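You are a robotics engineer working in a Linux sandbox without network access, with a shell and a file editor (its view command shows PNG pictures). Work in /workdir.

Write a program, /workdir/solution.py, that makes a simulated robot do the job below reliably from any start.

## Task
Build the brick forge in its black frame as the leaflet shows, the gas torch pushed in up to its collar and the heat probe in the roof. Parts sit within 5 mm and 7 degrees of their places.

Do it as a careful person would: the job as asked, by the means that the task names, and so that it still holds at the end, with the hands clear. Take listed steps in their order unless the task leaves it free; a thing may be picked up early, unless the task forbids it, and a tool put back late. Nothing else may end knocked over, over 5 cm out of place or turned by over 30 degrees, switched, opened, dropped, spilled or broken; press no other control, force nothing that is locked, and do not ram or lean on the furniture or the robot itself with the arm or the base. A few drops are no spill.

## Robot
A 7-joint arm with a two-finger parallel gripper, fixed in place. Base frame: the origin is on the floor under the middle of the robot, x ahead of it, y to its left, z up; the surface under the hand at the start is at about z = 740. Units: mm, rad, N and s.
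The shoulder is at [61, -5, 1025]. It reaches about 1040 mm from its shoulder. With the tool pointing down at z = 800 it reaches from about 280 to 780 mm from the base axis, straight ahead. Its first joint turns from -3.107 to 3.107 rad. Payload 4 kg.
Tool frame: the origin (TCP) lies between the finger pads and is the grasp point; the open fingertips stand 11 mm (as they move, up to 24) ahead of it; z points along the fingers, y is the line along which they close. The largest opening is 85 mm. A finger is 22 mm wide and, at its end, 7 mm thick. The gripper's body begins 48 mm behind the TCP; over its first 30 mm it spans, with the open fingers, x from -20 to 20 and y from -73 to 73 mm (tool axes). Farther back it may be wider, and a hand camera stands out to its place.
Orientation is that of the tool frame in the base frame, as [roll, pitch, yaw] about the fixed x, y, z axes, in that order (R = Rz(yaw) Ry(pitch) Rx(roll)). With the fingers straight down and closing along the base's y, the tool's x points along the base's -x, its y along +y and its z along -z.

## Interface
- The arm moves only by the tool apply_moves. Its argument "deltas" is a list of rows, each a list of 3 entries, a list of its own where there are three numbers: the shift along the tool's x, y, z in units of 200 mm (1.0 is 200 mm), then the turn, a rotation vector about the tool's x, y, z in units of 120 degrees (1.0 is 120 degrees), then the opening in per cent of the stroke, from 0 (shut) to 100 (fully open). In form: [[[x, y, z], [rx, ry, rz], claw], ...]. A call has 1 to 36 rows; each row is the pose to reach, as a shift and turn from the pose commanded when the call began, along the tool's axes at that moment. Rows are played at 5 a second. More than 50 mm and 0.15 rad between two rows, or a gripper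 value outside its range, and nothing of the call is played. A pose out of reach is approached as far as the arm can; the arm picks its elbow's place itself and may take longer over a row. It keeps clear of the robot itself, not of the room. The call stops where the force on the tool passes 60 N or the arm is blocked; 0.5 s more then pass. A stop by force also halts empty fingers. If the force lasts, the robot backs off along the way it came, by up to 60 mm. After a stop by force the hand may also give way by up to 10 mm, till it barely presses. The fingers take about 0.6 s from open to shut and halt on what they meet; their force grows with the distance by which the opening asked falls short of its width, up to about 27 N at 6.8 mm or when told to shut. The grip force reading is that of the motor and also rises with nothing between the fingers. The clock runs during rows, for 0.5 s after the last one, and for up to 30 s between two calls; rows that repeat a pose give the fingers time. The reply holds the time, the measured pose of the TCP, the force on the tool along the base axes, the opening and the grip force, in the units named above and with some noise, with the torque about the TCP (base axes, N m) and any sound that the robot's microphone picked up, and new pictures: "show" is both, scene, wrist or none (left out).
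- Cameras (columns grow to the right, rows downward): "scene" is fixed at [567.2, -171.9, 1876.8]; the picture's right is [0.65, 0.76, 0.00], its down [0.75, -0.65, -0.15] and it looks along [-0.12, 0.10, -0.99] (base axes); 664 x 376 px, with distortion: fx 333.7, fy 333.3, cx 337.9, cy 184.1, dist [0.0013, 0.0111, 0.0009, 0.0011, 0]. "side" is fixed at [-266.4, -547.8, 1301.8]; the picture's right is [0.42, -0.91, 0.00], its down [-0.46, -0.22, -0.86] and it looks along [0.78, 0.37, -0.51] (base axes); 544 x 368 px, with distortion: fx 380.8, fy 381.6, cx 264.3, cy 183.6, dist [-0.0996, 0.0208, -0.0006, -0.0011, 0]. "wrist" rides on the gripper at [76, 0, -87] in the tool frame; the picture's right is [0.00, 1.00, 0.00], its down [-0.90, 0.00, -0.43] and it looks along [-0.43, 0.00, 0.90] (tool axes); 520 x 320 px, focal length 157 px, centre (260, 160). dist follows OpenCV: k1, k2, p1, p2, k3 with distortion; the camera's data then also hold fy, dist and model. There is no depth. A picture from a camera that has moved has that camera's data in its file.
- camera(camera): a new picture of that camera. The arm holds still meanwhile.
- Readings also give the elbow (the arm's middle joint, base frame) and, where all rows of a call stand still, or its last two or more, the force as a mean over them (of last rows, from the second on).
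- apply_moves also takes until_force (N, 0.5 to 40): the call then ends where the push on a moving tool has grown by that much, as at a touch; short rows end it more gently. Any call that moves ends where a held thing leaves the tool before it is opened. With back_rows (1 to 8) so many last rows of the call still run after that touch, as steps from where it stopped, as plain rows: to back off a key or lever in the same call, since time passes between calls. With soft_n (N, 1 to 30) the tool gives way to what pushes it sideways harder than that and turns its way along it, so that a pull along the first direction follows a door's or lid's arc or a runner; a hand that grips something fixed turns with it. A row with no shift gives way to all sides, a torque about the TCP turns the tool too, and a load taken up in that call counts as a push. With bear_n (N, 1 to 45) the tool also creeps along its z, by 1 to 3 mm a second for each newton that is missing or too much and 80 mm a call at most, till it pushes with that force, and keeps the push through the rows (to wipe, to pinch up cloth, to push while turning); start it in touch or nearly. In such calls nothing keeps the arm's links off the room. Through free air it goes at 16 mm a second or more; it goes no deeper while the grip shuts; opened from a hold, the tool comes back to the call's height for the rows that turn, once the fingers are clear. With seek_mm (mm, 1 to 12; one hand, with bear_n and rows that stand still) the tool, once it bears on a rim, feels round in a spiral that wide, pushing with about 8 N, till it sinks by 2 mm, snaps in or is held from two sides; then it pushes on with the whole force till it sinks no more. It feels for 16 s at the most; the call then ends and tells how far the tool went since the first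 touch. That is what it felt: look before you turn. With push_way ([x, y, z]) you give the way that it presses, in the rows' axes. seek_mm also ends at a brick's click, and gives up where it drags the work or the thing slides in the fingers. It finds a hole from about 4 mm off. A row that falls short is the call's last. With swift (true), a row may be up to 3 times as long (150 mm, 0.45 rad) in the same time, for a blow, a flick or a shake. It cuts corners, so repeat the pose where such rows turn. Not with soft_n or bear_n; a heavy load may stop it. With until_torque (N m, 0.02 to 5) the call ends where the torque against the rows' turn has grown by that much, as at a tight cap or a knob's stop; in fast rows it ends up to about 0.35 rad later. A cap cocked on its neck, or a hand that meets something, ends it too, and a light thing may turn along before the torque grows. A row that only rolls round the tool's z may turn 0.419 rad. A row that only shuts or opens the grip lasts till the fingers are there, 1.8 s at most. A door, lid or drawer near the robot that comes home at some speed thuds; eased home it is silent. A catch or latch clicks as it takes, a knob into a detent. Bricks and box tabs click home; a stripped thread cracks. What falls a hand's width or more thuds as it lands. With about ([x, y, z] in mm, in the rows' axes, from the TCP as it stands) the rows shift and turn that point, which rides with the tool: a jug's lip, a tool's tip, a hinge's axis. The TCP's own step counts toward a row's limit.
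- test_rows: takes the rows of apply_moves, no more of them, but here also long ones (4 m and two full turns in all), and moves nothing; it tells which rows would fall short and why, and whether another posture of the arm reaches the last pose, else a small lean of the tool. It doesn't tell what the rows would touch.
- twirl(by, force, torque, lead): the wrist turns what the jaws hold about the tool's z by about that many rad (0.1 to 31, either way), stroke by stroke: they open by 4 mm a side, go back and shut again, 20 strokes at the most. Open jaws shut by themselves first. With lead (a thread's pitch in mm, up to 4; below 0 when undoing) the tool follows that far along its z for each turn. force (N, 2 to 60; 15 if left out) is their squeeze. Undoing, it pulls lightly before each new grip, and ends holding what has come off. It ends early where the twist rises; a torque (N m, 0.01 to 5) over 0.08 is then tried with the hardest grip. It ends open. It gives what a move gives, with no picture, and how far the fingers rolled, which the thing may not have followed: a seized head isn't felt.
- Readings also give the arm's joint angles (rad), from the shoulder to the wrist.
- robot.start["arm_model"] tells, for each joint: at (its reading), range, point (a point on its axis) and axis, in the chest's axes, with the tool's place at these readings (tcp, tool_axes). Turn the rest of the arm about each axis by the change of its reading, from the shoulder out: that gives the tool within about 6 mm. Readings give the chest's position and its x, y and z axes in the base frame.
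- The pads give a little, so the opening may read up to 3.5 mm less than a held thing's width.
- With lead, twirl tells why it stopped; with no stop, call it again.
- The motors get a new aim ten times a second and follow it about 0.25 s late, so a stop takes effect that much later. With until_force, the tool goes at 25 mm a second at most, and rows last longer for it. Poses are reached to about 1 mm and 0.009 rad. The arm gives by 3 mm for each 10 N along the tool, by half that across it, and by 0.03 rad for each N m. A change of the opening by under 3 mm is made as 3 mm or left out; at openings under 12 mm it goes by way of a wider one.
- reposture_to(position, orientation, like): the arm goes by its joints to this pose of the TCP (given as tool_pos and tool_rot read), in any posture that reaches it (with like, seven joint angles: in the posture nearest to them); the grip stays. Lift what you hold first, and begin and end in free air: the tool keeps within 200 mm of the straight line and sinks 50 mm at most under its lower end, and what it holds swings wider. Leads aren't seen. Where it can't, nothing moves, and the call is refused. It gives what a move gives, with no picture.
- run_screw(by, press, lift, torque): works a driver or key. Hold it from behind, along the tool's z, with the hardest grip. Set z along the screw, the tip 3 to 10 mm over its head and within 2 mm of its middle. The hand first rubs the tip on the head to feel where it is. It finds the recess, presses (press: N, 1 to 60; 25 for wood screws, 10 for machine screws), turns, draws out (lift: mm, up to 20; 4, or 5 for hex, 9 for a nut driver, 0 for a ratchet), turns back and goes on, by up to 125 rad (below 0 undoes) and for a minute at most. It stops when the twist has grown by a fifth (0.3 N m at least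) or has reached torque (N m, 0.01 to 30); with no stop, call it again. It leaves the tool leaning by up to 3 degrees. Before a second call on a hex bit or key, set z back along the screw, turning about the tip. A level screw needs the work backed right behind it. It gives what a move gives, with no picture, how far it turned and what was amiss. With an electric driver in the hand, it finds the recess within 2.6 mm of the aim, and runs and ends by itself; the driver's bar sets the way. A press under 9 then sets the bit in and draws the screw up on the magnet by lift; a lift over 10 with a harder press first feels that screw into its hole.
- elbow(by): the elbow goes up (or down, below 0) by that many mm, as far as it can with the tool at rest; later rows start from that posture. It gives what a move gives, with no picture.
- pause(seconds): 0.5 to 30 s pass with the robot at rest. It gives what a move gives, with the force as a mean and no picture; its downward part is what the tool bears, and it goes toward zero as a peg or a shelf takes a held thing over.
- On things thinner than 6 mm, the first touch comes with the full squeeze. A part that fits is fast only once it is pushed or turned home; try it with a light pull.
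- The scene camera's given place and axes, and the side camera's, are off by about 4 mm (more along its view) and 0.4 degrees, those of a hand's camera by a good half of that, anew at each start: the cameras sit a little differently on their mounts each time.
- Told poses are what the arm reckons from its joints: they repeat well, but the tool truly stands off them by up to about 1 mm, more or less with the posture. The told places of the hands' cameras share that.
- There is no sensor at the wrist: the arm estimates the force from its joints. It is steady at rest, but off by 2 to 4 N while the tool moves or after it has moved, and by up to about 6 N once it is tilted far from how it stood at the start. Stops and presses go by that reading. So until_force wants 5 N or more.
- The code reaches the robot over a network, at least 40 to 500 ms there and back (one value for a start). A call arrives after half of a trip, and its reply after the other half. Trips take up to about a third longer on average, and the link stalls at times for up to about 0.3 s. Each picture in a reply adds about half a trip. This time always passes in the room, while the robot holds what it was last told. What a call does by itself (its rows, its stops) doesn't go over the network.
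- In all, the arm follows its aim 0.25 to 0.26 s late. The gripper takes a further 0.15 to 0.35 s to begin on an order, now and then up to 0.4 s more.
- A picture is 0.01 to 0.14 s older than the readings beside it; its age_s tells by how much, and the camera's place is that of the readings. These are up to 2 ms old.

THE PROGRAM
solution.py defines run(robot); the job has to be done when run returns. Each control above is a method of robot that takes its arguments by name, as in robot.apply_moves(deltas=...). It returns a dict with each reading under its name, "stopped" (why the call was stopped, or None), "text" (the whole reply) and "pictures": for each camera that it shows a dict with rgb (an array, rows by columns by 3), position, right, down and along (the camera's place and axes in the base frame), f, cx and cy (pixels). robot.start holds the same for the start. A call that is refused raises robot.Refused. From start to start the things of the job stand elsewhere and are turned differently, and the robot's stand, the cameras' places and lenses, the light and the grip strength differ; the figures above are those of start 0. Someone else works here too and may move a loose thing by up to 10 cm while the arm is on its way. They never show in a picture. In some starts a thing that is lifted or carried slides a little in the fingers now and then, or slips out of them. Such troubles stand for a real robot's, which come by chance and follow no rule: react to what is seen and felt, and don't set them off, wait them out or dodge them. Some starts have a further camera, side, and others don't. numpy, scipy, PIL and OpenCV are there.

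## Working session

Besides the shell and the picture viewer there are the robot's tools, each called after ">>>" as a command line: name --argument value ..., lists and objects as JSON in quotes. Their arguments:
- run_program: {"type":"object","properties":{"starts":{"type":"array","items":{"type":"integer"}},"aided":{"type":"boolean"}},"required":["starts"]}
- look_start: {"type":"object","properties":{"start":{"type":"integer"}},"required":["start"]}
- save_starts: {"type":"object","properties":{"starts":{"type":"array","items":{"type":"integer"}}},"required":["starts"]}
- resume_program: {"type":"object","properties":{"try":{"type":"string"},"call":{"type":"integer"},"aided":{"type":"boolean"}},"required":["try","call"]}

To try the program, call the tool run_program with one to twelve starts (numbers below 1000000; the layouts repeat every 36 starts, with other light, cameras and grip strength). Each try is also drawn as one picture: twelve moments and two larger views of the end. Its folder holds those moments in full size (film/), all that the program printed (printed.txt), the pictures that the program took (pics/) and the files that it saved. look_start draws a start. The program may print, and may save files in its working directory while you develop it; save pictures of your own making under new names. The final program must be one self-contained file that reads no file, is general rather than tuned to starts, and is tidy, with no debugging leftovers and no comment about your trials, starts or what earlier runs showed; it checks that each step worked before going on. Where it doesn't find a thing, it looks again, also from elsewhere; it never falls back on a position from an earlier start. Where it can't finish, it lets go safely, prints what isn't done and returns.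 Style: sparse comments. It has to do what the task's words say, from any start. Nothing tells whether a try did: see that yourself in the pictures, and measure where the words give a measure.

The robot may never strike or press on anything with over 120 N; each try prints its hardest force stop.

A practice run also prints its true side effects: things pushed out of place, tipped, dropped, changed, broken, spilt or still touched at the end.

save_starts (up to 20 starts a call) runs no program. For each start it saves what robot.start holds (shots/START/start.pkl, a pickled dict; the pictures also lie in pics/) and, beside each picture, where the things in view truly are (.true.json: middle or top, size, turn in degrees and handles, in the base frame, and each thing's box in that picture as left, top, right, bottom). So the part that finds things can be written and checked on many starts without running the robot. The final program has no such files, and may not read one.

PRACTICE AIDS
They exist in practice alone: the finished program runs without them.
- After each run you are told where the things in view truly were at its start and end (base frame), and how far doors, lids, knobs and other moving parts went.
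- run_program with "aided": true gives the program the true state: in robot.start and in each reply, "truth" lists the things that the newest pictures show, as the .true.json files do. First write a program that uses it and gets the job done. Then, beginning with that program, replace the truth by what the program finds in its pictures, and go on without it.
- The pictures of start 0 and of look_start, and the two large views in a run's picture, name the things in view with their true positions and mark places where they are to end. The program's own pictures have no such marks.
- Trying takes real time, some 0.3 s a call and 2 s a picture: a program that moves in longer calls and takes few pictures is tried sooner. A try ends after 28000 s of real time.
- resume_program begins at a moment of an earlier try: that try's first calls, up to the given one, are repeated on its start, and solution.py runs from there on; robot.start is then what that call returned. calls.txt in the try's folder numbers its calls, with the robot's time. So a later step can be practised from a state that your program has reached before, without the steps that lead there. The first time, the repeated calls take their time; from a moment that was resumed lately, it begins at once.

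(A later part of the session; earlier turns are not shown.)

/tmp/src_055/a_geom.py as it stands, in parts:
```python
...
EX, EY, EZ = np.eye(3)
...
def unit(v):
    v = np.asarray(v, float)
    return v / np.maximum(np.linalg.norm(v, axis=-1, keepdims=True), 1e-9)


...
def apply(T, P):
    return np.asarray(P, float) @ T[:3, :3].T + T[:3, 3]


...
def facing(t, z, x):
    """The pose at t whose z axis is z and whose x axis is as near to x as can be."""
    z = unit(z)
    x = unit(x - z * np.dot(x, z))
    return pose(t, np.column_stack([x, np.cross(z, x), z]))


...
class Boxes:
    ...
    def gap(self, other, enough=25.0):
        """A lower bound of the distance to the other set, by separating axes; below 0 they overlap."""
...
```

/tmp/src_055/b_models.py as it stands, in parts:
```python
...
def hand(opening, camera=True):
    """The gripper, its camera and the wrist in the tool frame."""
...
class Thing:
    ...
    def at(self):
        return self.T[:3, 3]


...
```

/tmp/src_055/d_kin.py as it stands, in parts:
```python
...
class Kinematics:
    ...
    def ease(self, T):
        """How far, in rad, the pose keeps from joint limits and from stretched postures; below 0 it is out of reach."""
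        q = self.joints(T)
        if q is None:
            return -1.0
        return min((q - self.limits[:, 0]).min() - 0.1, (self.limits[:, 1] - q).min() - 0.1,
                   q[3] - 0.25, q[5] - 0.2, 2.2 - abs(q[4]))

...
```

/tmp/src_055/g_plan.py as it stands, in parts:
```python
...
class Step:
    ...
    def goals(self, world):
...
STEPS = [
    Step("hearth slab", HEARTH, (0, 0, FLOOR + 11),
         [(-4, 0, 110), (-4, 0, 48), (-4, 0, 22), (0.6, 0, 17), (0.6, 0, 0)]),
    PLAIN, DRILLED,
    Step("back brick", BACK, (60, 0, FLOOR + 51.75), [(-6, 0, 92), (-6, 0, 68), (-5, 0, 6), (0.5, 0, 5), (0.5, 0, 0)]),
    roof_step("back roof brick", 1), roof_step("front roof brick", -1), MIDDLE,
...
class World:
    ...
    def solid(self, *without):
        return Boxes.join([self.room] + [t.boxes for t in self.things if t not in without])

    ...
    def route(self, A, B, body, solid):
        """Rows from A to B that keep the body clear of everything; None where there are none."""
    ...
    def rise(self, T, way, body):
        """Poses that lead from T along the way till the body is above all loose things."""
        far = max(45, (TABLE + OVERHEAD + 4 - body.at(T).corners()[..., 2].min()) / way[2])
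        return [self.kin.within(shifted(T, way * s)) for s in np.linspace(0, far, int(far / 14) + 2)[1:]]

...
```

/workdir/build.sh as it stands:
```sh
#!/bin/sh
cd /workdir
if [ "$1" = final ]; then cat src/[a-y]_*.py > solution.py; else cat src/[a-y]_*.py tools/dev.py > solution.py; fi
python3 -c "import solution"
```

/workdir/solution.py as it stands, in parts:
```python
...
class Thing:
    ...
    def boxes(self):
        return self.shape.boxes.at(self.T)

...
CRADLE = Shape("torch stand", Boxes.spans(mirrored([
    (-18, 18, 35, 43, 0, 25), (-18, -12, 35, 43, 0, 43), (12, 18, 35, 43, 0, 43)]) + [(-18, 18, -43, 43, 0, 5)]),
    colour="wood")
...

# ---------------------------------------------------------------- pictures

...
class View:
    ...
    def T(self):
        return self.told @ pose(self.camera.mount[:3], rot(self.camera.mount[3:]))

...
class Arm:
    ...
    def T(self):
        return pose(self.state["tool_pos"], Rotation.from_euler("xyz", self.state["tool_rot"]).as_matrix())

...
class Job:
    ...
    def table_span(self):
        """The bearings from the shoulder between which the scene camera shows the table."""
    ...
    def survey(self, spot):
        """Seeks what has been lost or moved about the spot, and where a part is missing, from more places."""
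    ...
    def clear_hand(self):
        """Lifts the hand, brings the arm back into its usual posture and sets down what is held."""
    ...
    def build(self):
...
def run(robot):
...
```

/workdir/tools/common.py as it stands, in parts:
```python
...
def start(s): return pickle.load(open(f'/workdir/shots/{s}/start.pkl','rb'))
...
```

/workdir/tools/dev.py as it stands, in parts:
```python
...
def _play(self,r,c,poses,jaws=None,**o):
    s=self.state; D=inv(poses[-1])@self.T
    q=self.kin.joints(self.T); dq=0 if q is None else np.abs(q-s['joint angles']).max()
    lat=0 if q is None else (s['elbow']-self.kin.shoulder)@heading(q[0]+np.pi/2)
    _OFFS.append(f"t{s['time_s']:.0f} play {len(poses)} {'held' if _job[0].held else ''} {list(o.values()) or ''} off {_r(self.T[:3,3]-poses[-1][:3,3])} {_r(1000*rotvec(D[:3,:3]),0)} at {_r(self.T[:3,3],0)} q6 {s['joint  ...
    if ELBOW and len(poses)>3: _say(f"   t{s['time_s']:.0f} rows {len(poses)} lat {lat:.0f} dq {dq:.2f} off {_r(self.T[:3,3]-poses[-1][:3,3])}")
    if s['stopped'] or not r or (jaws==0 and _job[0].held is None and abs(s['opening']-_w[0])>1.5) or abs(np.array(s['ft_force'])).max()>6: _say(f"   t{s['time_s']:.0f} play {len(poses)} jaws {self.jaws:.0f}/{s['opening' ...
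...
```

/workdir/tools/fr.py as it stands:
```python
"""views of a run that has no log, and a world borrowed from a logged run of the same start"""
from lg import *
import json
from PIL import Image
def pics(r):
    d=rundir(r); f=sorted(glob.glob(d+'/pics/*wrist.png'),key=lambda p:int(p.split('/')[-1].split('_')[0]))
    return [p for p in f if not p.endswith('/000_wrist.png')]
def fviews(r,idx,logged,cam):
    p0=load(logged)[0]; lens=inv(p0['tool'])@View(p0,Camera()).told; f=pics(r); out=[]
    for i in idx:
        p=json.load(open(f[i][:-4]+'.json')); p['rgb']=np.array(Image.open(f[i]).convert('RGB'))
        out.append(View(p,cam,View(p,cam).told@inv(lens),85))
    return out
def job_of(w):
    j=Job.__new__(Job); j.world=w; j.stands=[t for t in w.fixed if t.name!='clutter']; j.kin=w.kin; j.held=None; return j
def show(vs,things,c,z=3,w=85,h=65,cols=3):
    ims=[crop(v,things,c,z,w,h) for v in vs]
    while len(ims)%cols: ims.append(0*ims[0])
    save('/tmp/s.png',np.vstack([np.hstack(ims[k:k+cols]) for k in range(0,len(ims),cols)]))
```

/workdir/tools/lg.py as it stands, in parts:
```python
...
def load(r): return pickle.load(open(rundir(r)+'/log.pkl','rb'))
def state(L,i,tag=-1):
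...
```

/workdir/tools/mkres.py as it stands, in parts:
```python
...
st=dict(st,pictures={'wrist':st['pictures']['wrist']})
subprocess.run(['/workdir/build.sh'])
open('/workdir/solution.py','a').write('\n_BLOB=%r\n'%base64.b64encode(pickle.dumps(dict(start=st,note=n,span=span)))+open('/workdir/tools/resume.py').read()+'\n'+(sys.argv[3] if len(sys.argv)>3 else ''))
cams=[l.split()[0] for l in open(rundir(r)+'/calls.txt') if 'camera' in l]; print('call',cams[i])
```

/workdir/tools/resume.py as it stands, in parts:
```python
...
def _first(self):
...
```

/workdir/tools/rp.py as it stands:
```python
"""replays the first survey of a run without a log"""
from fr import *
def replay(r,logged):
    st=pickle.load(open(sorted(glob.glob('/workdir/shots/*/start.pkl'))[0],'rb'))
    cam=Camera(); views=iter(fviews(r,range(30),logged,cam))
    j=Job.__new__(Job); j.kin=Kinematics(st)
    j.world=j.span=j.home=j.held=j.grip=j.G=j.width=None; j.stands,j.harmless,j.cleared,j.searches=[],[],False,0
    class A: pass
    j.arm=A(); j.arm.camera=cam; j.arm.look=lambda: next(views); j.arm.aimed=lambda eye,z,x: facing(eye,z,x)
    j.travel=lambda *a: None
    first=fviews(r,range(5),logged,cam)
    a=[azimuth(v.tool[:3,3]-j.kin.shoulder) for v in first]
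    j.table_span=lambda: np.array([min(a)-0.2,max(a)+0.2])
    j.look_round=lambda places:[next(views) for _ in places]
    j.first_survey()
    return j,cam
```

```bash
cd /workdir/tools; cat resume.py; cat > /tmp/t4.py <<'EOF'
from rp import *
r='055_start14417'
j,cam=replay(r,'051_start3610'); w=j.world
for s in STEPS[:7]:
    t=[t for t in w.loose if t.shape is s.shape][0]; w.loose.remove(t); t.T=s.goals(w)[0]; w.placed[s]=t
R=[v.tool for v in fviews(r,range(5),'051_start3610',cam)]
rng=np.random.default_rng(0); n=0; stats=collections.Counter()
while n<250:
    p=apply(w.table,[*(rng.uniform(-1,1,2)*(w.half-30)),rng.uniform(100,260)])
    z=unit(-EZ+rng.normal(size=3)*[.6,.6,0]); T=facing(p,z,rng.normal(size=3))
    e=w.kin.ease(T)
    if not 0<e<0.25 or hand(50).at(T).gap(w.solid())<5: continue
    n+=1
    for k in range(3):
        up=list(itertools.takewhile(lambda T: w.kin.ease(T)>-0.03,w.rise(T,EZ,hand(50)))); T=up[-1] if up else T
        ok=[bool(w.route(T,B,hand(85),w.solid())) for B in (R[0],R[4])]
        stats[k,tuple(ok)]+=1
print(stats)
EOF
timeout 570 python3 - < /tmp/t4.py
```

```text
# ---- dev: resume with the world of a logged look
_ALL={s.name:s for s in (FRAME,HOLDER,CRADLE,LEAFLET,HEARTH,WALL,BACK,ROOF,CROWN,DOOR,TORCH,PROBE)}
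_RES=pickle.loads(__import__('base64').b64decode(_BLOB))
_arm_init=Arm.__init__
def _ainit(self,robot):
    class R: pass
    r=R(); r.start=_RES['start']; _arm_init(self,r); self.robot=robot; self.state=robot.pause(seconds=0.5); self.aim=self.T
    self.jaws=self.opening
Arm.__init__=_ainit
def _first(self):
    self.arm.look(); n=_RES['note']; self.arm.camera.mount[:]=n['mount']; self.arm.camera.table=n['table']
    things=[Thing(_ALL.get(a) or Shape('clutter',Boxes([0,0,h[2]],h)),T.copy()) for a,T,h in n['things']]
    w=self.world=World(self.kin,*n['board']); w.frame=things[0]
    for t in things[1:]:
        s=next((s for s in STEPS if s.shape is t.shape and s not in w.placed and s.seated(w,t,1.5)),None)
        if s: w.placed[s]=t
        else: (w.loose if t.shape in PARTS else w.fixed).append(t)
    self.stands=[t for t in w.fixed if t.name!='clutter']; self.span=_RES['span']; self.home=self.arm.aim
    for t in w.loose:
        if t.shape is WALL: t.hole=np.zeros(2)
Job.first_survey=_first
Counter({(0, (True, True)): 250, (1, (True, True)): 250, (2, (True, True)): 250})
```

```bash
cd /workdir/tools; cat > /tmp/t5.py <<'EOF'
from rp import *
import base64,subprocess
r='055_start14417'
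j,cam=replay(r,'051_start3610'); w=j.world
for s in STEPS[:7]:
    t=[t for t in w.loose if t.shape is s.shape][0]; w.loose.remove(t); t.T=s.goals(w)[0]; w.placed[s]=t
w.fixed=[t for t in w.fixed if t.shape is not CRADLE]
n=dict(mount=cam.mount.copy(),table=cam.table.copy(),things=[(t.name,t.T.copy(),t.shape.boxes.h[0]) for t in w.things],board=(w.table,w.half))
st=pickle.load(open('/workdir/shots/17/start.pkl','rb'))
class R: start=st
span=Job(R).table_span(); st=dict(st,pictures={'wrist':st['pictures']['wrist']})
home=fviews(r,[0],'051_start3610',cam)[0].tool
subprocess.run(['/workdir/build.sh'])
open('/workdir/solution.py','a').write('\n_BLOB=%r\n'%base64.b64encode(pickle.dumps(dict(start=st,note=n,span=span)))+open('/workdir/tools/resume.py').read()+'''
def _f2(self):
    _first(self); self.home=np.array(%r)
    print('ease',self.kin.ease(self.arm.aim),self.arm.state['joint angles'],self.arm.in_posture)
    spot=self.arm.aim[:3,3]; self.clear_hand(); print('ease',self.kin.ease(self.arm.aim)); self.survey(spot); print([t.name for t in self.stands])
Job.first_survey=_f2
'''%home.tolist())
EOF
python3 - < /tmp/t5.py
```

```text
(no output)
```

>>> resume_program --try "055_start14417" --call 359

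```text
start 14417: the program ran to its end; ended at 619 s after 3 calls; force stops 0; side effects: none; picture: runs/056_start14417/film.png
truly, at the start (base frame, mm): hearth slab middle [378.0, 270.0, 751.0], turned 178.0 degrees; plain wall brick middle [667.0, 332.0, 778.0], turned -65.0 degrees; drilled wall brick middle [636.0, 486.0, 778.0], turned -34.0 degrees; back brick middle [707.0, 125.0, 770.0], turned -155.0 degrees; roof brick middle [527.0, 334.0, 756.0], turned -66.0 degrees; door brick middle [449.0, -158.0, 781.0], turned -20.0 degrees; roof brick middle [446.0, -262.0, 756.0], turned 110.0 degrees; door brick middle [481.0, -83.0, 781.0], turned -130.0 degrees; drilled roof brick middle [679.0, -172.0, 766.0], turned 137.0 degrees; gas torch middle [545.0, -215.0, 776.0], turned -90.0 degrees; heat probe middle [726.0, 24.0, 750.0], turned 97.0 degrees
truly, at the end (base frame, mm): hearth slab middle [576.0, 110.0, 765.0], turned -90.0 degrees; plain wall brick middle [575.0, 155.0, 798.0], turned -90.0 degrees; drilled wall brick middle [575.0, 65.0, 798.0], turned -90.0 degrees; back brick middle [636.0, 110.0, 806.0], turned -90.0 degrees; roof brick middle [628.0, 110.0, 852.0], turned -90.0 degrees; door brick middle [449.0, -158.0, 781.0], turned -20.0 degrees; roof brick middle [522.0, 111.0, 852.0], turned 90.0 degrees; door brick middle [481.0, -83.0, 781.0], turned -130.0 degrees; drilled roof brick middle [575.0, 111.0, 862.0], turned -90.0 degrees; gas torch middle [545.0, -215.0, 776.0], turned -90.0 degrees; heat probe middle [726.0, 24.0, 750.0], turned 97.0 degrees; work gloves middle [885.0, -352.0, 753.0], turned -81.0 degrees; leaflet middle [902.0, 65.0, 873.0], turned -90.0 degrees
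ease -0.12186699771384504 [-0.44, 1.082, -0.108, 0.419, 0.01, 2.066, -1.246] True
stopped: list index out of range
stopped: no free way for the arm
not done: gas torch, heat probe, left door, right door
```

```bash
cd /workdir; for f in tools/dev.py solution.py; do python3 - $f <<'EOF'
import sys
p=sys.argv[1]; s=open(p).read(); a="def _play(self,r,c,poses,jaws=None,**o):\n"
assert s.count(a)==1; open(p,'w').write(s.replace(a,a+"    if not len(poses): return\n"))
EOF
done
```

```text
(no output)
```

>>> resume_program --try "055_start14417" --call 359

```text
start 14417: the program ran to its end; ended at 954 s after 190 calls; force stops 0; side effects: none; picture: runs/057_start14417/film.png
truly, at the start (base frame, mm): hearth slab middle [378.0, 270.0, 751.0], turned 178.0 degrees; plain wall brick middle [667.0, 332.0, 778.0], turned -65.0 degrees; drilled wall brick middle [636.0, 486.0, 778.0], turned -34.0 degrees; back brick middle [707.0, 125.0, 770.0], turned -155.0 degrees; roof brick middle [527.0, 334.0, 756.0], turned -66.0 degrees; door brick middle [449.0, -158.0, 781.0], turned -20.0 degrees; roof brick middle [446.0, -262.0, 756.0], turned 110.0 degrees; door brick middle [481.0, -83.0, 781.0], turned -130.0 degrees; drilled roof brick middle [679.0, -172.0, 766.0], turned 137.0 degrees; gas torch middle [545.0, -215.0, 776.0], turned -90.0 degrees; heat probe middle [726.0, 24.0, 750.0], turned 97.0 degrees
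truly, at the end (base frame, mm): hearth slab middle [576.0, 110.0, 765.0], turned -90.0 degrees; plain wall brick middle [575.0, 155.0, 798.0], turned -90.0 degrees; drilled wall brick middle [575.0, 65.0, 798.0], turned -90.0 degrees; roof brick middle [628.0, 110.0, 852.0], turned -90.0 degrees; door brick middle [479.0, 70.0, 795.0], turned 90.0 degrees; roof brick middle [522.0, 111.0, 852.0], turned 90.0 degrees; door brick middle [479.0, 151.0, 795.0], turned -90.0 degrees; drilled roof brick middle [575.0, 111.0, 862.0], turned -90.0 degrees; gas torch middle [575.0, -11.0, 798.0], turned -90.0 degrees; heat probe middle [576.0, 111.0, 868.0], turned 59.0 degrees; leaflet middle [902.0, 65.0, 873.0], turned -90.0 degrees
ease -0.12186699771384504 [-0.44, 1.082, -0.108, 0.419, 0.01, 2.066, -1.246] True
ease 0.5375155819189041
['leaflet', 'probe stand', 'torch stand']
the forge is built
```

```bash
cd /workdir; ./build.sh final; wc solution.py; awk 'length>120' solution.py | head; cp solution.py /tmp/final_058.py; rm -rf /tmp/src_058; cp -r src /tmp/src_058; python3 -c "import ast;ast.parse(open('solution.py').read())"; grep -n "open(\|pickle\|truth\|blob\|DEBUG\|imwrite\|start [0-9]" solution.py | head -20; grep -n "#" solution.py | head -100
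```

```text
  2085  13754 106979 solution.py
19:# ---------------------------------------------------------------- geometry
176:# ---------------------------------------------------------------- shapes
223:            # A chamfer shows its outer rim in the outline, and its shaded rim between two faces.
313:# The frame's axes: x toward its back, y away from the torch rest, origin on the table under the chamber's middle.
335:# Both point along +x. Marks: a colour, where along the axis and how far beside it, and its weight.
348:# ---------------------------------------------------------------- pictures
350:# Colours in full light and in shade against the table's: log brightness, log red/blue, log green.
575:# ---------------------------------------------------------------- the arm's reach
639:# ---------------------------------------------------------------- finding things
1064:# ---------------------------------------------------------------- moving
1143:# ---------------------------------------------------------------- planning
1157:        # A part in a hole is guided by it, and the probe adds its own play to that of its brick.
1221:# Ways across the table: how high the load goes, and how near the shoulder it is drawn.
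1269:# A move with no step sets the thing aside, away from some boxes.
1627:# ---------------------------------------------------------------- the job
1629:# Camera places over the table: share of its span as seen from the shoulder, distance, and the tool's outward lean.
1641:    # -------- looking
1860:    # -------- moving
1949:        if plan is None or arm.opening > self.width + 1.2:  # wider than the part: it is cocked between the pads
2082:        except Exception as trouble:  # whatever it is, the hand must still let go and withdraw
```

>>> run_program --starts '[18012,18013,18014,18015,18016,18017,18018,18019,18020,18021,18022,18023]' --aided false

```text
start 18012: the program ran to its end; ended at 850 s after 436 calls; force stops 0; side effects: none; picture: runs/058_start18012/film.png
truly, at the start (base frame, mm): hearth slab middle [520.0, -469.0, 751.0], turned -115.0 degrees; plain wall brick middle [583.0, -397.0, 778.0], turned 39.0 degrees; drilled wall brick middle [438.0, -248.0, 778.0], turned -92.0 degrees; back brick middle [292.0, -259.0, 770.0], turned -103.0 degrees; roof brick middle [501.0, -85.0, 756.0], turned 50.0 degrees; door brick middle [343.0, -598.0, 781.0], turned 93.0 degrees; roof brick middle [140.0, -411.0, 756.0], turned -142.0 degrees; door brick middle [383.0, -373.0, 781.0], turned 106.0 degrees; drilled roof brick middle [223.0, -733.0, 766.0], turned 125.0 degrees; gas torch middle [-22.0, -670.0, 759.0], turned -135.0 degrees; heat probe middle [386.0, -489.0, 767.0], turned 97.0 degrees
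truly, at the end (base frame, mm): hearth slab middle [344.0, -470.0, 765.0], turned -135.0 degrees; plain wall brick middle [376.0, -439.0, 798.0], turned 45.0 degrees; drilled wall brick middle [312.0, -503.0, 798.0], turned 45.0 degrees; back brick middle [386.0, -514.0, 806.0], turned 45.0 degrees; roof brick middle [306.0, -433.0, 852.0], turned -135.0 degrees; door brick middle [246.0, -431.0, 795.0], turned 45.0 degrees; roof brick middle [381.0, -507.0, 852.0], turned 45.0 degrees; door brick middle [304.0, -373.0, 795.0], turned -135.0 degrees; drilled roof brick middle [344.0, -470.0, 862.0], turned 45.0 degrees; gas torch middle [258.0, -557.0, 798.0], turned -135.0 degrees; heat probe middle [344.0, -470.0, 868.0], turned -84.0 degrees; leaflet middle [542.0, -738.0, 873.0], turned -138.0 degrees
heat probe: the heat probe is not where it was
the forge is built

start 18013: the program ran to its end; ended at 1264 s after 650 calls; force stops 0; side effects: none; picture: runs/058_start18013/film.png
truly, at the start (base frame, mm): hearth slab middle [625.0, 111.0, 751.0], turned 167.0 degrees; plain wall brick middle [333.0, 204.0, 778.0], turned 24.0 degrees; drilled wall brick middle [476.0, 453.0, 778.0], turned 128.0 degrees; back brick middle [477.0, 172.0, 770.0], turned -96.0 degrees; roof brick middle [323.0, 410.0, 756.0], turned 34.0 degrees; door brick middle [301.0, 89.0, 781.0], turned 15.0 degrees; roof brick middle [322.0, -344.0, 756.0], turned -1.0 degrees; door brick middle [323.0, -194.0, 781.0], turned -2.0 degrees; drilled roof brick middle [571.0, -360.0, 766.0], turned -124.0 degrees; gas torch middle [499.0, -85.0, 759.0], turned -169.0 degrees; heat probe middle [618.0, -245.0, 750.0], turned 102.0 degrees
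truly, at the end (base frame, mm): hearth slab middle [475.0, 10.0, 765.0], turned -90.0 degrees; plain wall brick middle [476.0, 56.0, 798.0], turned 90.0 degrees; drilled wall brick middle [476.0, -35.0, 798.0], turned 90.0 degrees; back brick middle [535.0, 10.0, 806.0], turned 90.0 degrees; roof brick middle [422.0, 10.0, 852.0], turned -90.0 degrees; door brick middle [379.0, 51.0, 795.0], turned 90.0 degrees; roof brick middle [528.0, 11.0, 852.0], turned 90.0 degrees; door brick middle [379.0, -30.0, 795.0], turned -90.0 degrees; drilled roof brick middle [476.0, 10.0, 862.0], turned -90.0 degrees; gas torch middle [475.0, -111.0, 798.0], turned -90.0 degrees; heat probe middle [476.0, 11.0, 868.0], turned -11.0 degrees; leaflet middle [809.0, -53.0, 873.0], turned -88.0 degrees
back roof brick: the roof brick has slipped out of the fingers
back roof brick: the roof brick has slipped out of the fingers
heat probe: the heat probe has slipped out of the fingers
heat probe: the heat probe has slipped out of the fingers
heat probe: the heat probe has slipped out of the fingers
right door: the door brick has slipped out of the fingers
the forge is built

start 18014: the program ran to its end; ended at 1122 s after 483 calls; force stops 0; side effects: none; picture: runs/058_start18014/film.png
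truly, at the start (base frame, mm): hearth slab middle [682.0, 251.0, 751.0], turned -170.0 degrees; plain wall brick middle [606.0, 565.0, 778.0], turned -35.0 degrees; drilled wall brick middle [435.0, 567.0, 778.0], turned 84.0 degrees; back brick middle [464.0, 400.0, 770.0], turned -96.0 degrees; roof brick middle [610.0, 415.0, 756.0], turned 176.0 degrees; door brick middle [410.0, 30.0, 781.0], turned 50.0 degrees; roof brick middle [375.0, -48.0, 756.0], turned -175.0 degrees; door brick middle [411.0, -132.0, 781.0], turned 89.0 degrees; drilled roof brick middle [661.0, -73.0, 766.0], turned -3.0 degrees; gas torch middle [533.0, 218.0, 778.0], turned 97.0 degrees; heat probe middle [670.0, 82.0, 750.0], turned 21.0 degrees
truly, at the end (base frame, mm): hearth slab middle [526.0, 260.0, 765.0], turned -90.0 degrees; plain wall brick middle [526.0, 306.0, 798.0], turned -90.0 degrees; drilled wall brick middle [526.0, 215.0, 798.0], turned 90.0 degrees; back brick middle [585.0, 261.0, 806.0], turned -90.0 degrees; roof brick middle [578.0, 261.0, 852.0], turned 90.0 degrees; door brick middle [428.0, 301.0, 795.0], turned -90.0 degrees; roof brick middle [473.0, 261.0, 852.0], turned -90.0 degrees; door brick middle [428.0, 221.0, 795.0], turned -90.0 degrees; drilled roof brick middle [526.0, 261.0, 862.0], turned 90.0 degrees; gas torch middle [525.0, 139.0, 798.0], turned -90.0 degrees; heat probe middle [527.0, 261.0, 868.0], turned 33.0 degrees; leaflet middle [858.0, 274.0, 873.0], turned -91.0 degrees
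back brick: the back brick has slipped out of the fingers
gas torch: the gas torch has slipped out of the fingers
gas torch: the gas torch has slipped out of the fingers
the forge is built

start 18015: the program ran to its end; ended at 1114 s after 615 calls; force stops 0; side effects: none; picture: runs/058_start18015/film.png
truly, at the start (base frame, mm): hearth slab middle [540.0, 424.0, 751.0], turned 126.0 degrees; plain wall brick middle [577.0, 645.0, 778.0], turned -90.0 degrees; drilled wall brick middle [611.0, 563.0, 778.0], turned 113.0 degrees; back brick middle [351.0, 470.0, 770.0], turned 20.0 degrees; roof brick middle [418.0, 588.0, 756.0], turned 42.0 degrees; door brick middle [664.0, 153.0, 781.0], turned -3.0 degrees; roof brick middle [384.0, -122.0, 756.0], turned -66.0 degrees; door brick middle [639.0, -65.0, 781.0], turned 176.0 degrees; drilled roof brick middle [600.0, -167.0, 766.0], turned 146.0 degrees; gas torch middle [420.0, 220.0, 777.0], turned -159.0 degrees; heat probe middle [423.0, 28.0, 750.0], turned -44.0 degrees
truly, at the end (base frame, mm): hearth slab middle [525.0, 210.0, 765.0], turned 90.0 degrees; plain wall brick middle [526.0, 256.0, 798.0], turned -90.0 degrees; drilled wall brick middle [526.0, 165.0, 798.0], turned -90.0 degrees; back brick middle [586.0, 210.0, 806.0], turned -90.0 degrees; roof brick middle [473.0, 211.0, 852.0], turned -90.0 degrees; door brick middle [428.0, 251.0, 795.0], turned 90.0 degrees; roof brick middle [578.0, 210.0, 852.0], turned -90.0 degrees; door brick middle [429.0, 170.0, 795.0], turned -90.0 degrees; drilled roof brick middle [525.0, 211.0, 862.0], turned -90.0 degrees; gas torch middle [525.0, 89.0, 798.0], turned -90.0 degrees; heat probe middle [525.0, 210.0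, 868.0], turned 166.0 degrees; leaflet middle [816.0, 256.0, 873.0], turned -91.0 degrees
plain wall: the wall brick is not where it was
drilled wall: the wall brick has slipped out of the fingers
back roof brick: the roof brick has slipped out of the fingers
left door: the door brick has slipped out of the fingers
the heat probe is out of its place
the drilled roof brick is out of its place
the forge is built

start 18016: the program ran to its end; ended at 626 s after 337 calls; force stops 0; side effects: none; picture: runs/058_start18016/film.png
truly, at the start (base frame, mm): hearth slab middle [534.0, 326.0, 751.0], turned -94.0 degrees; plain wall brick middle [635.0, 64.0, 778.0], turned 150.0 degrees; drilled wall brick middle [543.0, 475.0, 778.0], turned -69.0 degrees; back brick middle [310.0, 324.0, 770.0], turned -98.0 degrees; roof brick middle [381.0, 460.0, 756.0], turned -107.0 degrees; door brick middle [385.0, 309.0, 781.0], turned 37.0 degrees; roof brick middle [353.0, -216.0, 756.0], turned -116.0 degrees; door brick middle [282.0, 190.0, 781.0], turned 113.0 degrees; drilled roof brick middle [385.0, -19.0, 766.0], turned -162.0 degrees; gas torch middle [445.0, -165.0, 776.0], turned -90.0 degrees; heat probe middle [302.0, 93.0, 750.0], turned 3.0 degrees
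truly, at the end (base frame, mm): hearth slab middle [475.0, 160.0, 765.0], turned -90.0 degrees; plain wall brick middle [476.0, 206.0, 798.0], turned -90.0 degrees; drilled wall brick middle [475.0, 116.0, 798.0], turned 90.0 degrees; back brick middle [536.0, 161.0, 806.0], turned 90.0 degrees; roof brick middle [528.0, 161.0, 852.0], turned -90.0 degrees; door brick middle [377.0, 121.0, 795.0], turned -90.0 degrees; roof brick middle [422.0, 161.0, 852.0], turned 90.0 degrees; door brick middle [378.0, 201.0, 795.0], turned -90.0 degrees; drilled roof brick middle [475.0, 160.0, 862.0], turned -90.0 degrees; gas torch middle [475.0, 40.0, 798.0], turned -90.0 degrees; heat probe middle [475.0, 161.0, 868.0], turned 79.0 degrees; leaflet middle [813.0, 155.0, 873.0], turned -89.0 degrees
the forge is built

start 18017: the program ran to its end; ended at 1109 s after 642 calls; force stops 0; side effects: none; picture: runs/058_start18017/film.png
truly, at the start (base frame, mm): hearth slab middle [378.0, 271.0, 751.0], turned 178.0 degrees; plain wall brick middle [667.0, 332.0, 778.0], turned -65.0 degrees; drilled wall brick middle [636.0, 487.0, 778.0], turned -34.0 degrees; back brick middle [707.0, 126.0, 770.0], turned -155.0 degrees; roof brick middle [527.0, 334.0, 756.0], turned -66.0 degrees; door brick middle [449.0, -158.0, 781.0], turned -20.0 degrees; roof brick middle [446.0, -262.0, 756.0], turned 110.0 degrees; door brick middle [481.0, -82.0, 781.0], turned -130.0 degrees; drilled roof brick middle [679.0, -171.0, 766.0], turned 137.0 degrees; gas torch middle [545.0, -215.0, 776.0], turned -90.0 degrees; heat probe middle [726.0, 24.0, 750.0], turned 97.0 degrees
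truly, at the end (base frame, mm): hearth slab middle [576.0, 110.0, 765.0], turned -90.0 degrees; plain wall brick middle [575.0, 156.0, 798.0], turned -90.0 degrees; drilled wall brick middle [576.0, 66.0, 798.0], turned -90.0 degrees; back brick middle [636.0, 111.0, 806.0], turned 90.0 degrees; roof brick middle [628.0, 110.0, 852.0], turned -90.0 degrees; door brick middle [479.0, 71.0, 795.0], turned 90.0 degrees; roof brick middle [523.0, 111.0, 852.0], turned -90.0 degrees; door brick middle [478.0, 152.0, 795.0], turned -90.0 degrees; drilled roof brick middle [575.0, 111.0, 862.0], turned 90.0 degrees; gas torch middle [576.0, -11.0, 798.0], turned -90.0 degrees; heat probe middle [576.0, 111.0, 868.0], turned 120.0 degrees; leaflet middle [902.0, 65.0, 873.0], turned -90.0 degrees
hearth slab: the fingers met something on their way to the hearth slab
drilled wall: the wall brick has slipped out of the fingers
drilled roof brick: the drilled roof brick has slipped out of the fingers
drilled roof brick: the drilled roof brick has slipped out of the fingers
heat probe: the heat probe has slipped out of the fingers
the forge is built

start 18018: the program ran to its end; ended at 1002 s after 444 calls; force stops 0; side effects: none; picture: runs/058_start18018/film.png
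truly, at the start (base frame, mm): hearth slab middle [696.0, -337.0, 751.0], turned -38.0 degrees; plain wall brick middle [676.0, -98.0, 778.0], turned 38.0 degrees; drilled wall brick middle [850.0, -29.0, 778.0], turned 170.0 degrees; back brick middle [359.0, -187.0, 770.0], turned 72.0 degrees; roof brick middle [695.0, 45.0, 756.0], turned -47.0 degrees; door brick middle [460.0, -87.0, 781.0], turned 72.0 degrees; roof brick middle [378.0, -269.0, 756.0], turned 45.0 degrees; door brick middle [288.0, -325.0, 781.0], turned -67.0 degrees; drilled roof brick middle [560.0, -464.0, 766.0], turned -134.0 degrees; gas torch middle [339.0, -431.0, 776.0], turned -135.0 degrees; heat probe middle [415.0, -514.0, 750.0], turned 106.0 degrees
truly, at the end (base frame, mm): hearth slab middle [591.0, -224.0, 765.0], turned 45.0 degrees; plain wall brick middle [622.0, -191.0, 798.0], turned 45.0 degrees; drilled wall brick middle [558.0, -255.0, 798.0], turned -135.0 degrees; back brick middle [634.0, -266.0, 806.0], turned -135.0 degrees; roof brick middle [554.0, -185.0, 852.0], turned -135.0 degrees; door brick middle [550.0, -126.0, 795.0], turned -135.0 degrees; roof brick middle [628.0, -261.0, 852.0], turned -135.0 degrees; door brick middle [493.0, -183.0, 795.0], turned -134.0 degrees; drilled roof brick middle [590.0, -223.0, 862.0], turned -135.0 degrees; gas torch middle [504.0, -309.0, 798.0], turned -135.0 degrees; heat probe middle [590.0, -224.0, 868.0], turned -12.0 degrees
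right door: the door brick has slipped out of the fingers
right door: the door brick has slipped out of the fingers
the forge is built

start 18019: the program ran to its end; ended at 788 s after 432 calls; force stops 0; side effects: none; picture: runs/058_start18019/film.png
truly, at the start (base frame, mm): hearth slab middle [580.0, 288.0, 751.0], turned -80.0 degrees; plain wall brick middle [440.0, 268.0, 778.0], turned 20.0 degrees; drilled wall brick middle [767.0, 508.0, 778.0], turned -18.0 degrees; back brick middle [779.0, 124.0, 770.0], turned -112.0 degrees; roof brick middle [527.0, 427.0, 756.0], turned -6.0 degrees; door brick middle [749.0, 282.0, 781.0], turned -64.0 degrees; roof brick middle [760.0, -86.0, 756.0], turned -137.0 degrees; door brick middle [440.0, 92.0, 781.0], turned 37.0 degrees; drilled roof brick middle [480.0, -23.0, 766.0], turned -2.0 degrees; gas torch middle [500.0, -242.0, 759.0], turned -79.0 degrees; heat probe middle [595.0, 70.0, 753.0], turned 71.0 degrees
truly, at the end (base frame, mm): hearth slab middle [626.0, 160.0, 765.0], turned -90.0 degrees; plain wall brick middle [625.0, 205.0, 798.0], turned 90.0 degrees; drilled wall brick middle [626.0, 115.0, 798.0], turned -90.0 degrees; back brick middle [686.0, 159.0, 806.0], turned 90.0 degrees; roof brick middle [573.0, 160.0, 852.0], turned -90.0 degrees; door brick middle [529.0, 120.0, 795.0], turned -90.0 degrees; roof brick middle [678.0, 160.0, 852.0], turned -90.0 degrees; door brick middle [528.0, 201.0, 795.0], turned 90.0 degrees; drilled roof brick middle [626.0, 160.0, 862.0], turned 90.0 degrees; gas torch middle [626.0, 38.0, 798.0], turned -90.0 degrees; heat probe middle [626.0, 159.0, 868.0], turned 166.0 degrees
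drilled wall: something new lies near the wall brick
drilled roof brick: the drilled roof brick has slipped out of the fingers
the forge is built

start 18020: the program ran to its end; ended at 701 s after 370 calls; force stops 0; side effects: none; picture: runs/058_start18020/film.png
truly, at the start (base frame, mm): hearth slab middle [580.0, 476.0, 751.0], turned 136.0 degrees; plain wall brick middle [381.0, 330.0, 778.0], turned 6.0 degrees; drilled wall brick middle [558.0, 646.0, 778.0], turned -51.0 degrees; back brick middle [710.0, 329.0, 770.0], turned 168.0 degrees; roof brick middle [413.0, 516.0, 756.0], turned 21.0 degrees; door brick middle [358.0, 137.0, 781.0], turned 157.0 degrees; roof brick middle [443.0, 18.0, 756.0], turned -173.0 degrees; door brick middle [679.0, 245.0, 781.0], turned -120.0 degrees; drilled roof brick middle [702.0, -123.0, 766.0], turned 123.0 degrees; gas torch middle [732.0, 76.0, 759.0], turned -81.0 degrees; heat probe middle [479.0, 136.0, 750.0], turned 108.0 degrees
truly, at the end (base frame, mm): hearth slab middle [576.0, 260.0, 765.0], turned 90.0 degrees; plain wall brick middle [575.0, 306.0, 798.0], turned -90.0 degrees; drilled wall brick middle [576.0, 215.0, 798.0], turned -90.0 degrees; back brick middle [635.0, 260.0, 806.0], turned -90.0 degrees; roof brick middle [522.0, 261.0, 852.0], turned -90.0 degrees; door brick middle [478.0, 302.0, 795.0], turned -90.0 degrees; roof brick middle [628.0, 261.0, 852.0], turned -90.0 degrees; door brick middle [479.0, 220.0, 795.0], turned 90.0 degrees; drilled roof brick middle [575.0, 261.0, 862.0], turned 90.0 degrees; gas torch middle [576.0, 139.0, 798.0], turned -90.0 degrees; heat probe middle [575.0, 262.0, 868.0], turned 169.0 degrees
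the forge is built

start 18021: the program ran to its end; ended at 667 s after 364 calls; force stops 0; side effects: none; picture: runs/058_start18021/film.png
truly, at the start (base frame, mm): hearth slab middle [691.0, 294.0, 751.0], turned 178.0 degrees; plain wall brick middle [536.0, 337.0, 778.0], turned -58.0 degrees; drilled wall brick middle [676.0, 555.0, 778.0], turned -10.0 degrees; back brick middle [416.0, 294.0, 770.0], turned 83.0 degrees; roof brick middle [474.0, 451.0, 756.0], turned 3.0 degrees; door brick middle [640.0, 78.0, 781.0], turned -5.0 degrees; roof brick middle [367.0, -235.0, 756.0], turned 82.0 degrees; door brick middle [395.0, -13.0, 781.0], turned 129.0 degrees; drilled roof brick middle [679.0, -52.0, 766.0], turned 103.0 degrees; gas torch middle [528.0, -247.0, 759.0], turned -154.0 degrees; heat probe middle [671.0, -241.0, 750.0], turned -34.0 degrees
truly, at the end (base frame, mm): hearth slab middle [526.0, 161.0, 765.0], turned -90.0 degrees; plain wall brick middle [525.0, 206.0, 798.0], turned -90.0 degrees; drilled wall brick middle [526.0, 115.0, 798.0], turned 90.0 degrees; back brick middle [586.0, 161.0, 806.0], turned -90.0 degrees; roof brick middle [578.0, 160.0, 852.0], turned -90.0 degrees; door brick middle [428.0, 120.0, 795.0], turned -91.0 degrees; roof brick middle [473.0, 160.0, 852.0], turned -90.0 degrees; door brick middle [427.0, 201.0, 795.0], turned -90.0 degrees; drilled roof brick middle [525.0, 160.0, 862.0], turned -90.0 degrees; gas torch middle [526.0, 39.0, 798.0], turned -90.0 degrees; heat probe middle [525.0, 161.0, 868.0], turned -121.0 degrees; leaflet middle [847.0, 211.0, 873.0], turned -92.0 degrees
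heat probe: the heat probe has slipped out of the fingers
the forge is built

start 18022: the program ran to its end; ended at 1010 s after 525 calls; force stops 0; side effects: none; picture: runs/058_start18022/film.png
truly, at the start (base frame, mm): hearth slab middle [451.0, 678.0, 751.0], turned 109.0 degrees; plain wall brick middle [583.0, 413.0, 778.0], turned 67.0 degrees; drilled wall brick middle [348.0, 316.0, 778.0], turned 15.0 degrees; back brick middle [630.0, 265.0, 770.0], turned -72.0 degrees; roof brick middle [422.0, 531.0, 756.0], turned 140.0 degrees; door brick middle [538.0, -48.0, 781.0], turned -152.0 degrees; roof brick middle [363.0, 78.0, 756.0], turned -120.0 degrees; door brick middle [660.0, 175.0, 781.0], turned -6.0 degrees; drilled roof brick middle [632.0, -46.0, 766.0], turned -123.0 degrees; gas torch middle [491.0, 104.0, 759.0], turned -81.0 degrees; heat probe middle [547.0, -167.0, 750.0], turned 59.0 degrees
truly, at the end (base frame, mm): hearth slab middle [525.0, 261.0, 765.0], turned -90.0 degrees; plain wall brick middle [526.0, 306.0, 798.0], turned 90.0 degrees; drilled wall brick middle [525.0, 215.0, 798.0], turned 90.0 degrees; back brick middle [586.0, 261.0, 806.0], turned -90.0 degrees; roof brick middle [472.0, 260.0, 852.0], turned 90.0 degrees; door brick middle [428.0, 220.0, 795.0], turned -90.0 degrees; roof brick middle [578.0, 260.0, 852.0], turned 90.0 degrees; door brick middle [428.0, 302.0, 795.0], turned -90.0 degrees; drilled roof brick middle [526.0, 261.0, 862.0], turned 90.0 degrees; gas torch middle [525.0, 139.0, 798.0], turned -90.0 degrees; heat probe middle [526.0, 260.0, 868.0], turned -110.0 degrees; leaflet middle [808.0, 230.0, 873.0], turned -88.0 degrees
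hearth slab: the hearth slab has slipped out of the fingers
back brick: the fingers did not close on the back brick
heat probe: the heat probe has slipped out of the fingers
the forge is built

start 18023: the program ran to its end; ended at 719 s after 374 calls; force stops 0; side effects: none; picture: runs/058_start18023/film.png
truly, at the start (base frame, mm): hearth slab middle [564.0, 287.0, 751.0], turned 93.0 degrees; plain wall brick middle [591.0, 367.0, 778.0], turned 89.0 degrees; drilled wall brick middle [607.0, 516.0, 778.0], turned 164.0 degrees; back brick middle [460.0, 433.0, 770.0], turned -43.0 degrees; roof brick middle [407.0, 228.0, 756.0], turned 85.0 degrees; door brick middle [697.0, 50.0, 781.0], turned 7.0 degrees; roof brick middle [443.0, -305.0, 756.0], turned -103.0 degrees; door brick middle [467.0, -87.0, 781.0], turned 28.0 degrees; drilled roof brick middle [664.0, -222.0, 766.0], turned -86.0 degrees; gas torch middle [545.0, -215.0, 776.0], turned -90.0 degrees; heat probe middle [470.0, -12.0, 750.0], turned -114.0 degrees
truly, at the end (base frame, mm): hearth slab middle [576.0, 111.0, 765.0], turned 90.0 degrees; plain wall brick middle [576.0, 156.0, 798.0], turned -90.0 degrees; drilled wall brick middle [576.0, 65.0, 798.0], turned -90.0 degrees; back brick middle [636.0, 111.0, 806.0], turned 90.0 degrees; roof brick middle [628.0, 111.0, 852.0], turned -90.0 degrees; door brick middle [479.0, 70.0, 795.0], turned -91.0 degrees; roof brick middle [522.0, 111.0, 852.0], turned -90.0 degrees; door brick middle [478.0, 152.0, 795.0], turned -90.0 degrees; drilled roof brick middle [575.0, 111.0, 862.0], turned 90.0 degrees; gas torch middle [575.0, -11.0, 798.0], turned -90.0 degrees; heat probe middle [576.0, 112.0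, 868.0], turned 166.0 degrees; leaflet middle [896.0, 110.0, 873.0], turned -91.0 degrees
the forge is built
```

View /workdir/runs/058_start18015/film.png

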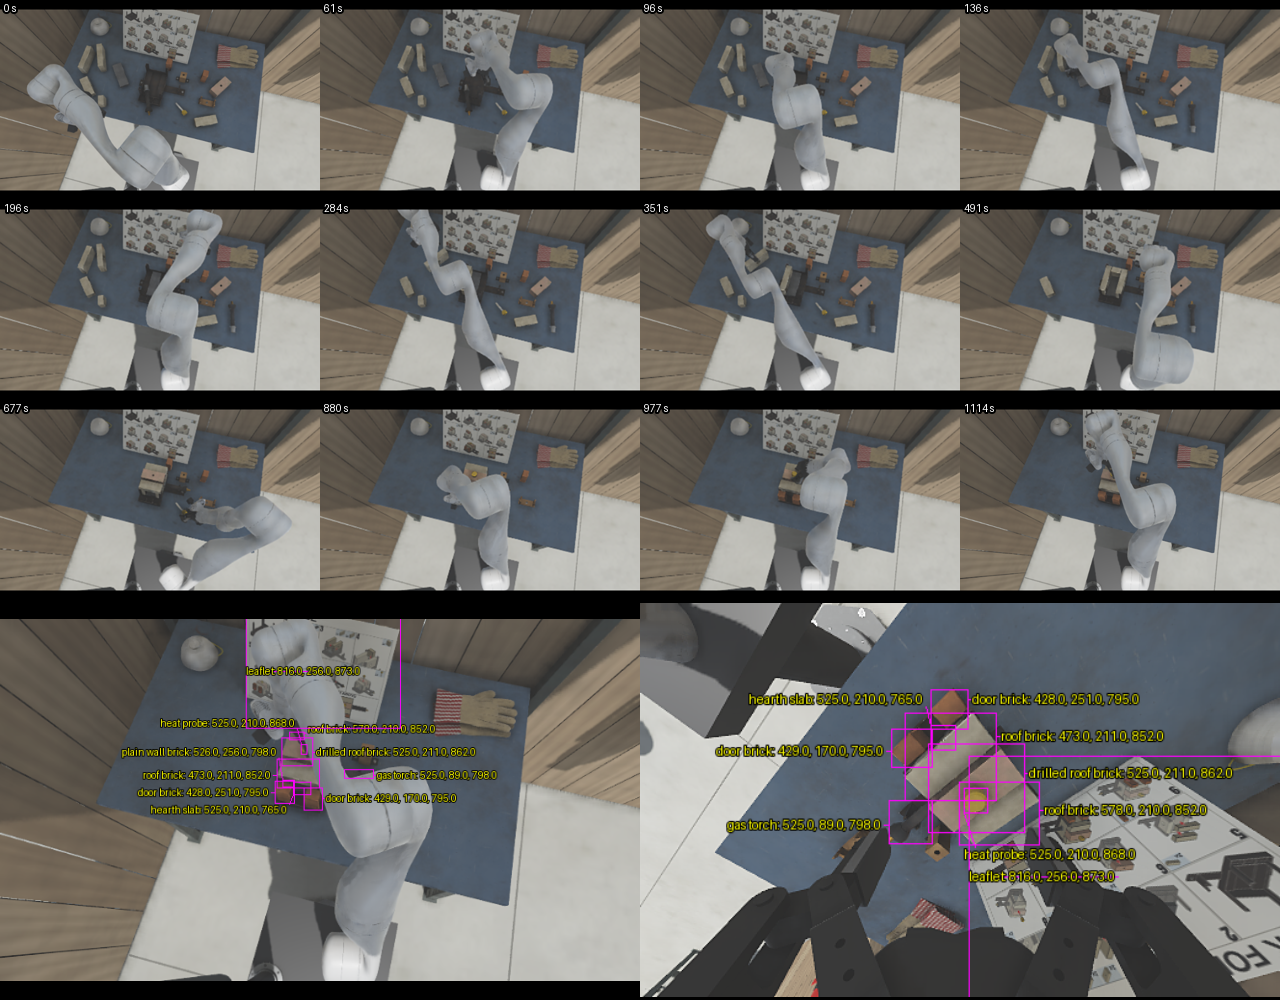

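```bash
cd /workdir; ls runs/058_start18015 | head -20; cat runs/058_start18015/printed.txt; tail -150 runs/058_start18015/calls.txt | cut -c1-170 | head -150
```

```text
calls.txt
film
film.png
pics
printed.txt
solution.py
plain wall: the wall brick is not where it was
drilled wall: the wall brick has slipped out of the fingers
back roof brick: the roof brick has slipped out of the fingers
left door: the door brick has slipped out of the fingers
the heat probe is out of its place
the drilled roof brick is out of its place
the forge is built
466 847.4 s camera
467 851.2 s apply_moves
468 853.6 s apply_moves
469 855.5 s apply_moves
470 856.6 s pause
471 856.6 s camera
472 859.3 s apply_moves
473 860.4 s pause
474 860.5 s camera
475 863.9 s apply_moves
476 866.6 s apply_moves
477 869.5 s apply_moves
478 872.3 s apply_moves
479 876.1 s apply_moves
480 877.2 s pause
481 877.3 s camera
482 880.0 s apply_moves
483 881.1 s pause
484 881.2 s camera
485 882.6 s apply_moves
486 884.0 s apply_moves
487 885.1 s pause
488 885.2 s camera
489 889.7 s apply_moves
490 892.6 s apply_moves
491 895.5 s apply_moves
492 897.1 s elbow
493 900.0 s apply_moves
494 901.1 s pause
495 901.2 s camera
496 904.8 s apply_moves
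497 907.2 s apply_moves
498 909.2 s apply_moves
499 910.3 s pause
500 910.4 s camera
501 912.9 s apply_moves
502 914.0 s pause
503 914.1 s camera
504 917.2 s apply_moves
505 919.8 s apply_moves
506 923.6 s apply_moves
507 924.7 s pause
508 924.9 s camera
509 927.5 s apply_moves
510 928.6 s pause
511 928.7 s camera
512 930.0 s apply_moves
513 931.4 s apply_moves
514 932.5 s pause
515 932.6 s camera
516 935.2 s apply_moves
517 937.6 s apply_moves
518 938.7 s pause
519 938.8 s camera
520 941.5 s apply_moves
521 943.9 s apply_moves
522 945.0 s pause
523 945.1 s camera
524 948.0 s apply_moves
525 949.6 s elbow
526 952.0 s apply_moves
527 953.1 s pause
528 953.3 s camera
529 962.4 s apply_moves
530 965.0 s apply_moves
531 967.6 s apply_moves
532 970.0 s apply_moves
533 971.1 s pause
534 971.2 s camera
535 974.1 s apply_moves
536 976.5 s apply_moves
537 978.6 s apply_moves
538 979.7 s pause
539 979.8 s camera
540 981.8 s apply_moves
541 982.9 s pause
542 983.0 s camera
543 987.4 s apply_moves
544 990.2 s apply_moves
545 993.0 s apply_moves
546 994.1 s pause
547 994.2 s camera
548 996.2 s apply_moves
549 998.2 s apply_moves
550 999.4 s apply_moves
551 1001.8 s apply_moves
552 1006.4 s apply_moves
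553 1009.0 s apply_moves
554 1010.1 s pause
555 1010.2 s camera
556 1012.8 s apply_moves
557 1016.0 s apply_moves
558 1017.7 s apply_moves
559 1018.8 s pause
560 1018.9 s camera
561 1020.8 s apply_moves
562 1021.9 s pause
563 1022.0 s camera
564 1025.4 s apply_moves
565 1028.0 s apply_moves
566 1030.7 s apply_moves
567 1032.2 s apply_moves
568 1033.3 s pause
569 1033.4 s camera
570 1036.6 s apply_moves
571 1037.7 s pause
572 1037.8 s camera
573 1039.9 s apply_moves
574 1041.3 s apply_moves
575 1042.4 s pause
576 1042.5 s camera
577 1046.3 s apply_moves
578 1048.7 s apply_moves
579 1049.6 s elbow
580 1050.7 s pause
581 1050.8 s camera
582 1053.5 s apply_moves
583 1054.4 s elbow
584 1060.4 s apply_moves
585 1062.1 s apply_moves
586 1063.2 s pause
587 1063.2 s camera
588 1066.3 s apply_moves
589 1067.5 s pause
590 1067.6 s camera
591 1071.6 s apply_moves
592 1074.2 s apply_moves
593 1076.8 s apply_moves
594 1078.2 s apply_moves
595 1079.3 s pause
596 1079.5 s camera
597 1084.3 s apply_moves
598 1085.4 s pause
599 1085.5 s camera
600 1087.2 s apply_moves
601 1088.6 s apply_moves
602 1089.7 s pause
603 1089.8 s camera
604 1093.2 s apply_moves
605 1094.3 s pause
606 1094.4 s camera
607 1097.1 s apply_moves
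608 1099.5 s apply_moves
609 1100.7 s pause
610 1100.8 s camera
611 1103.5 s apply_moves
612 1106.0 s apply_moves
613 1107.0 s pause
614 1107.2 s camera
615 1113.8 s apply_moves
```

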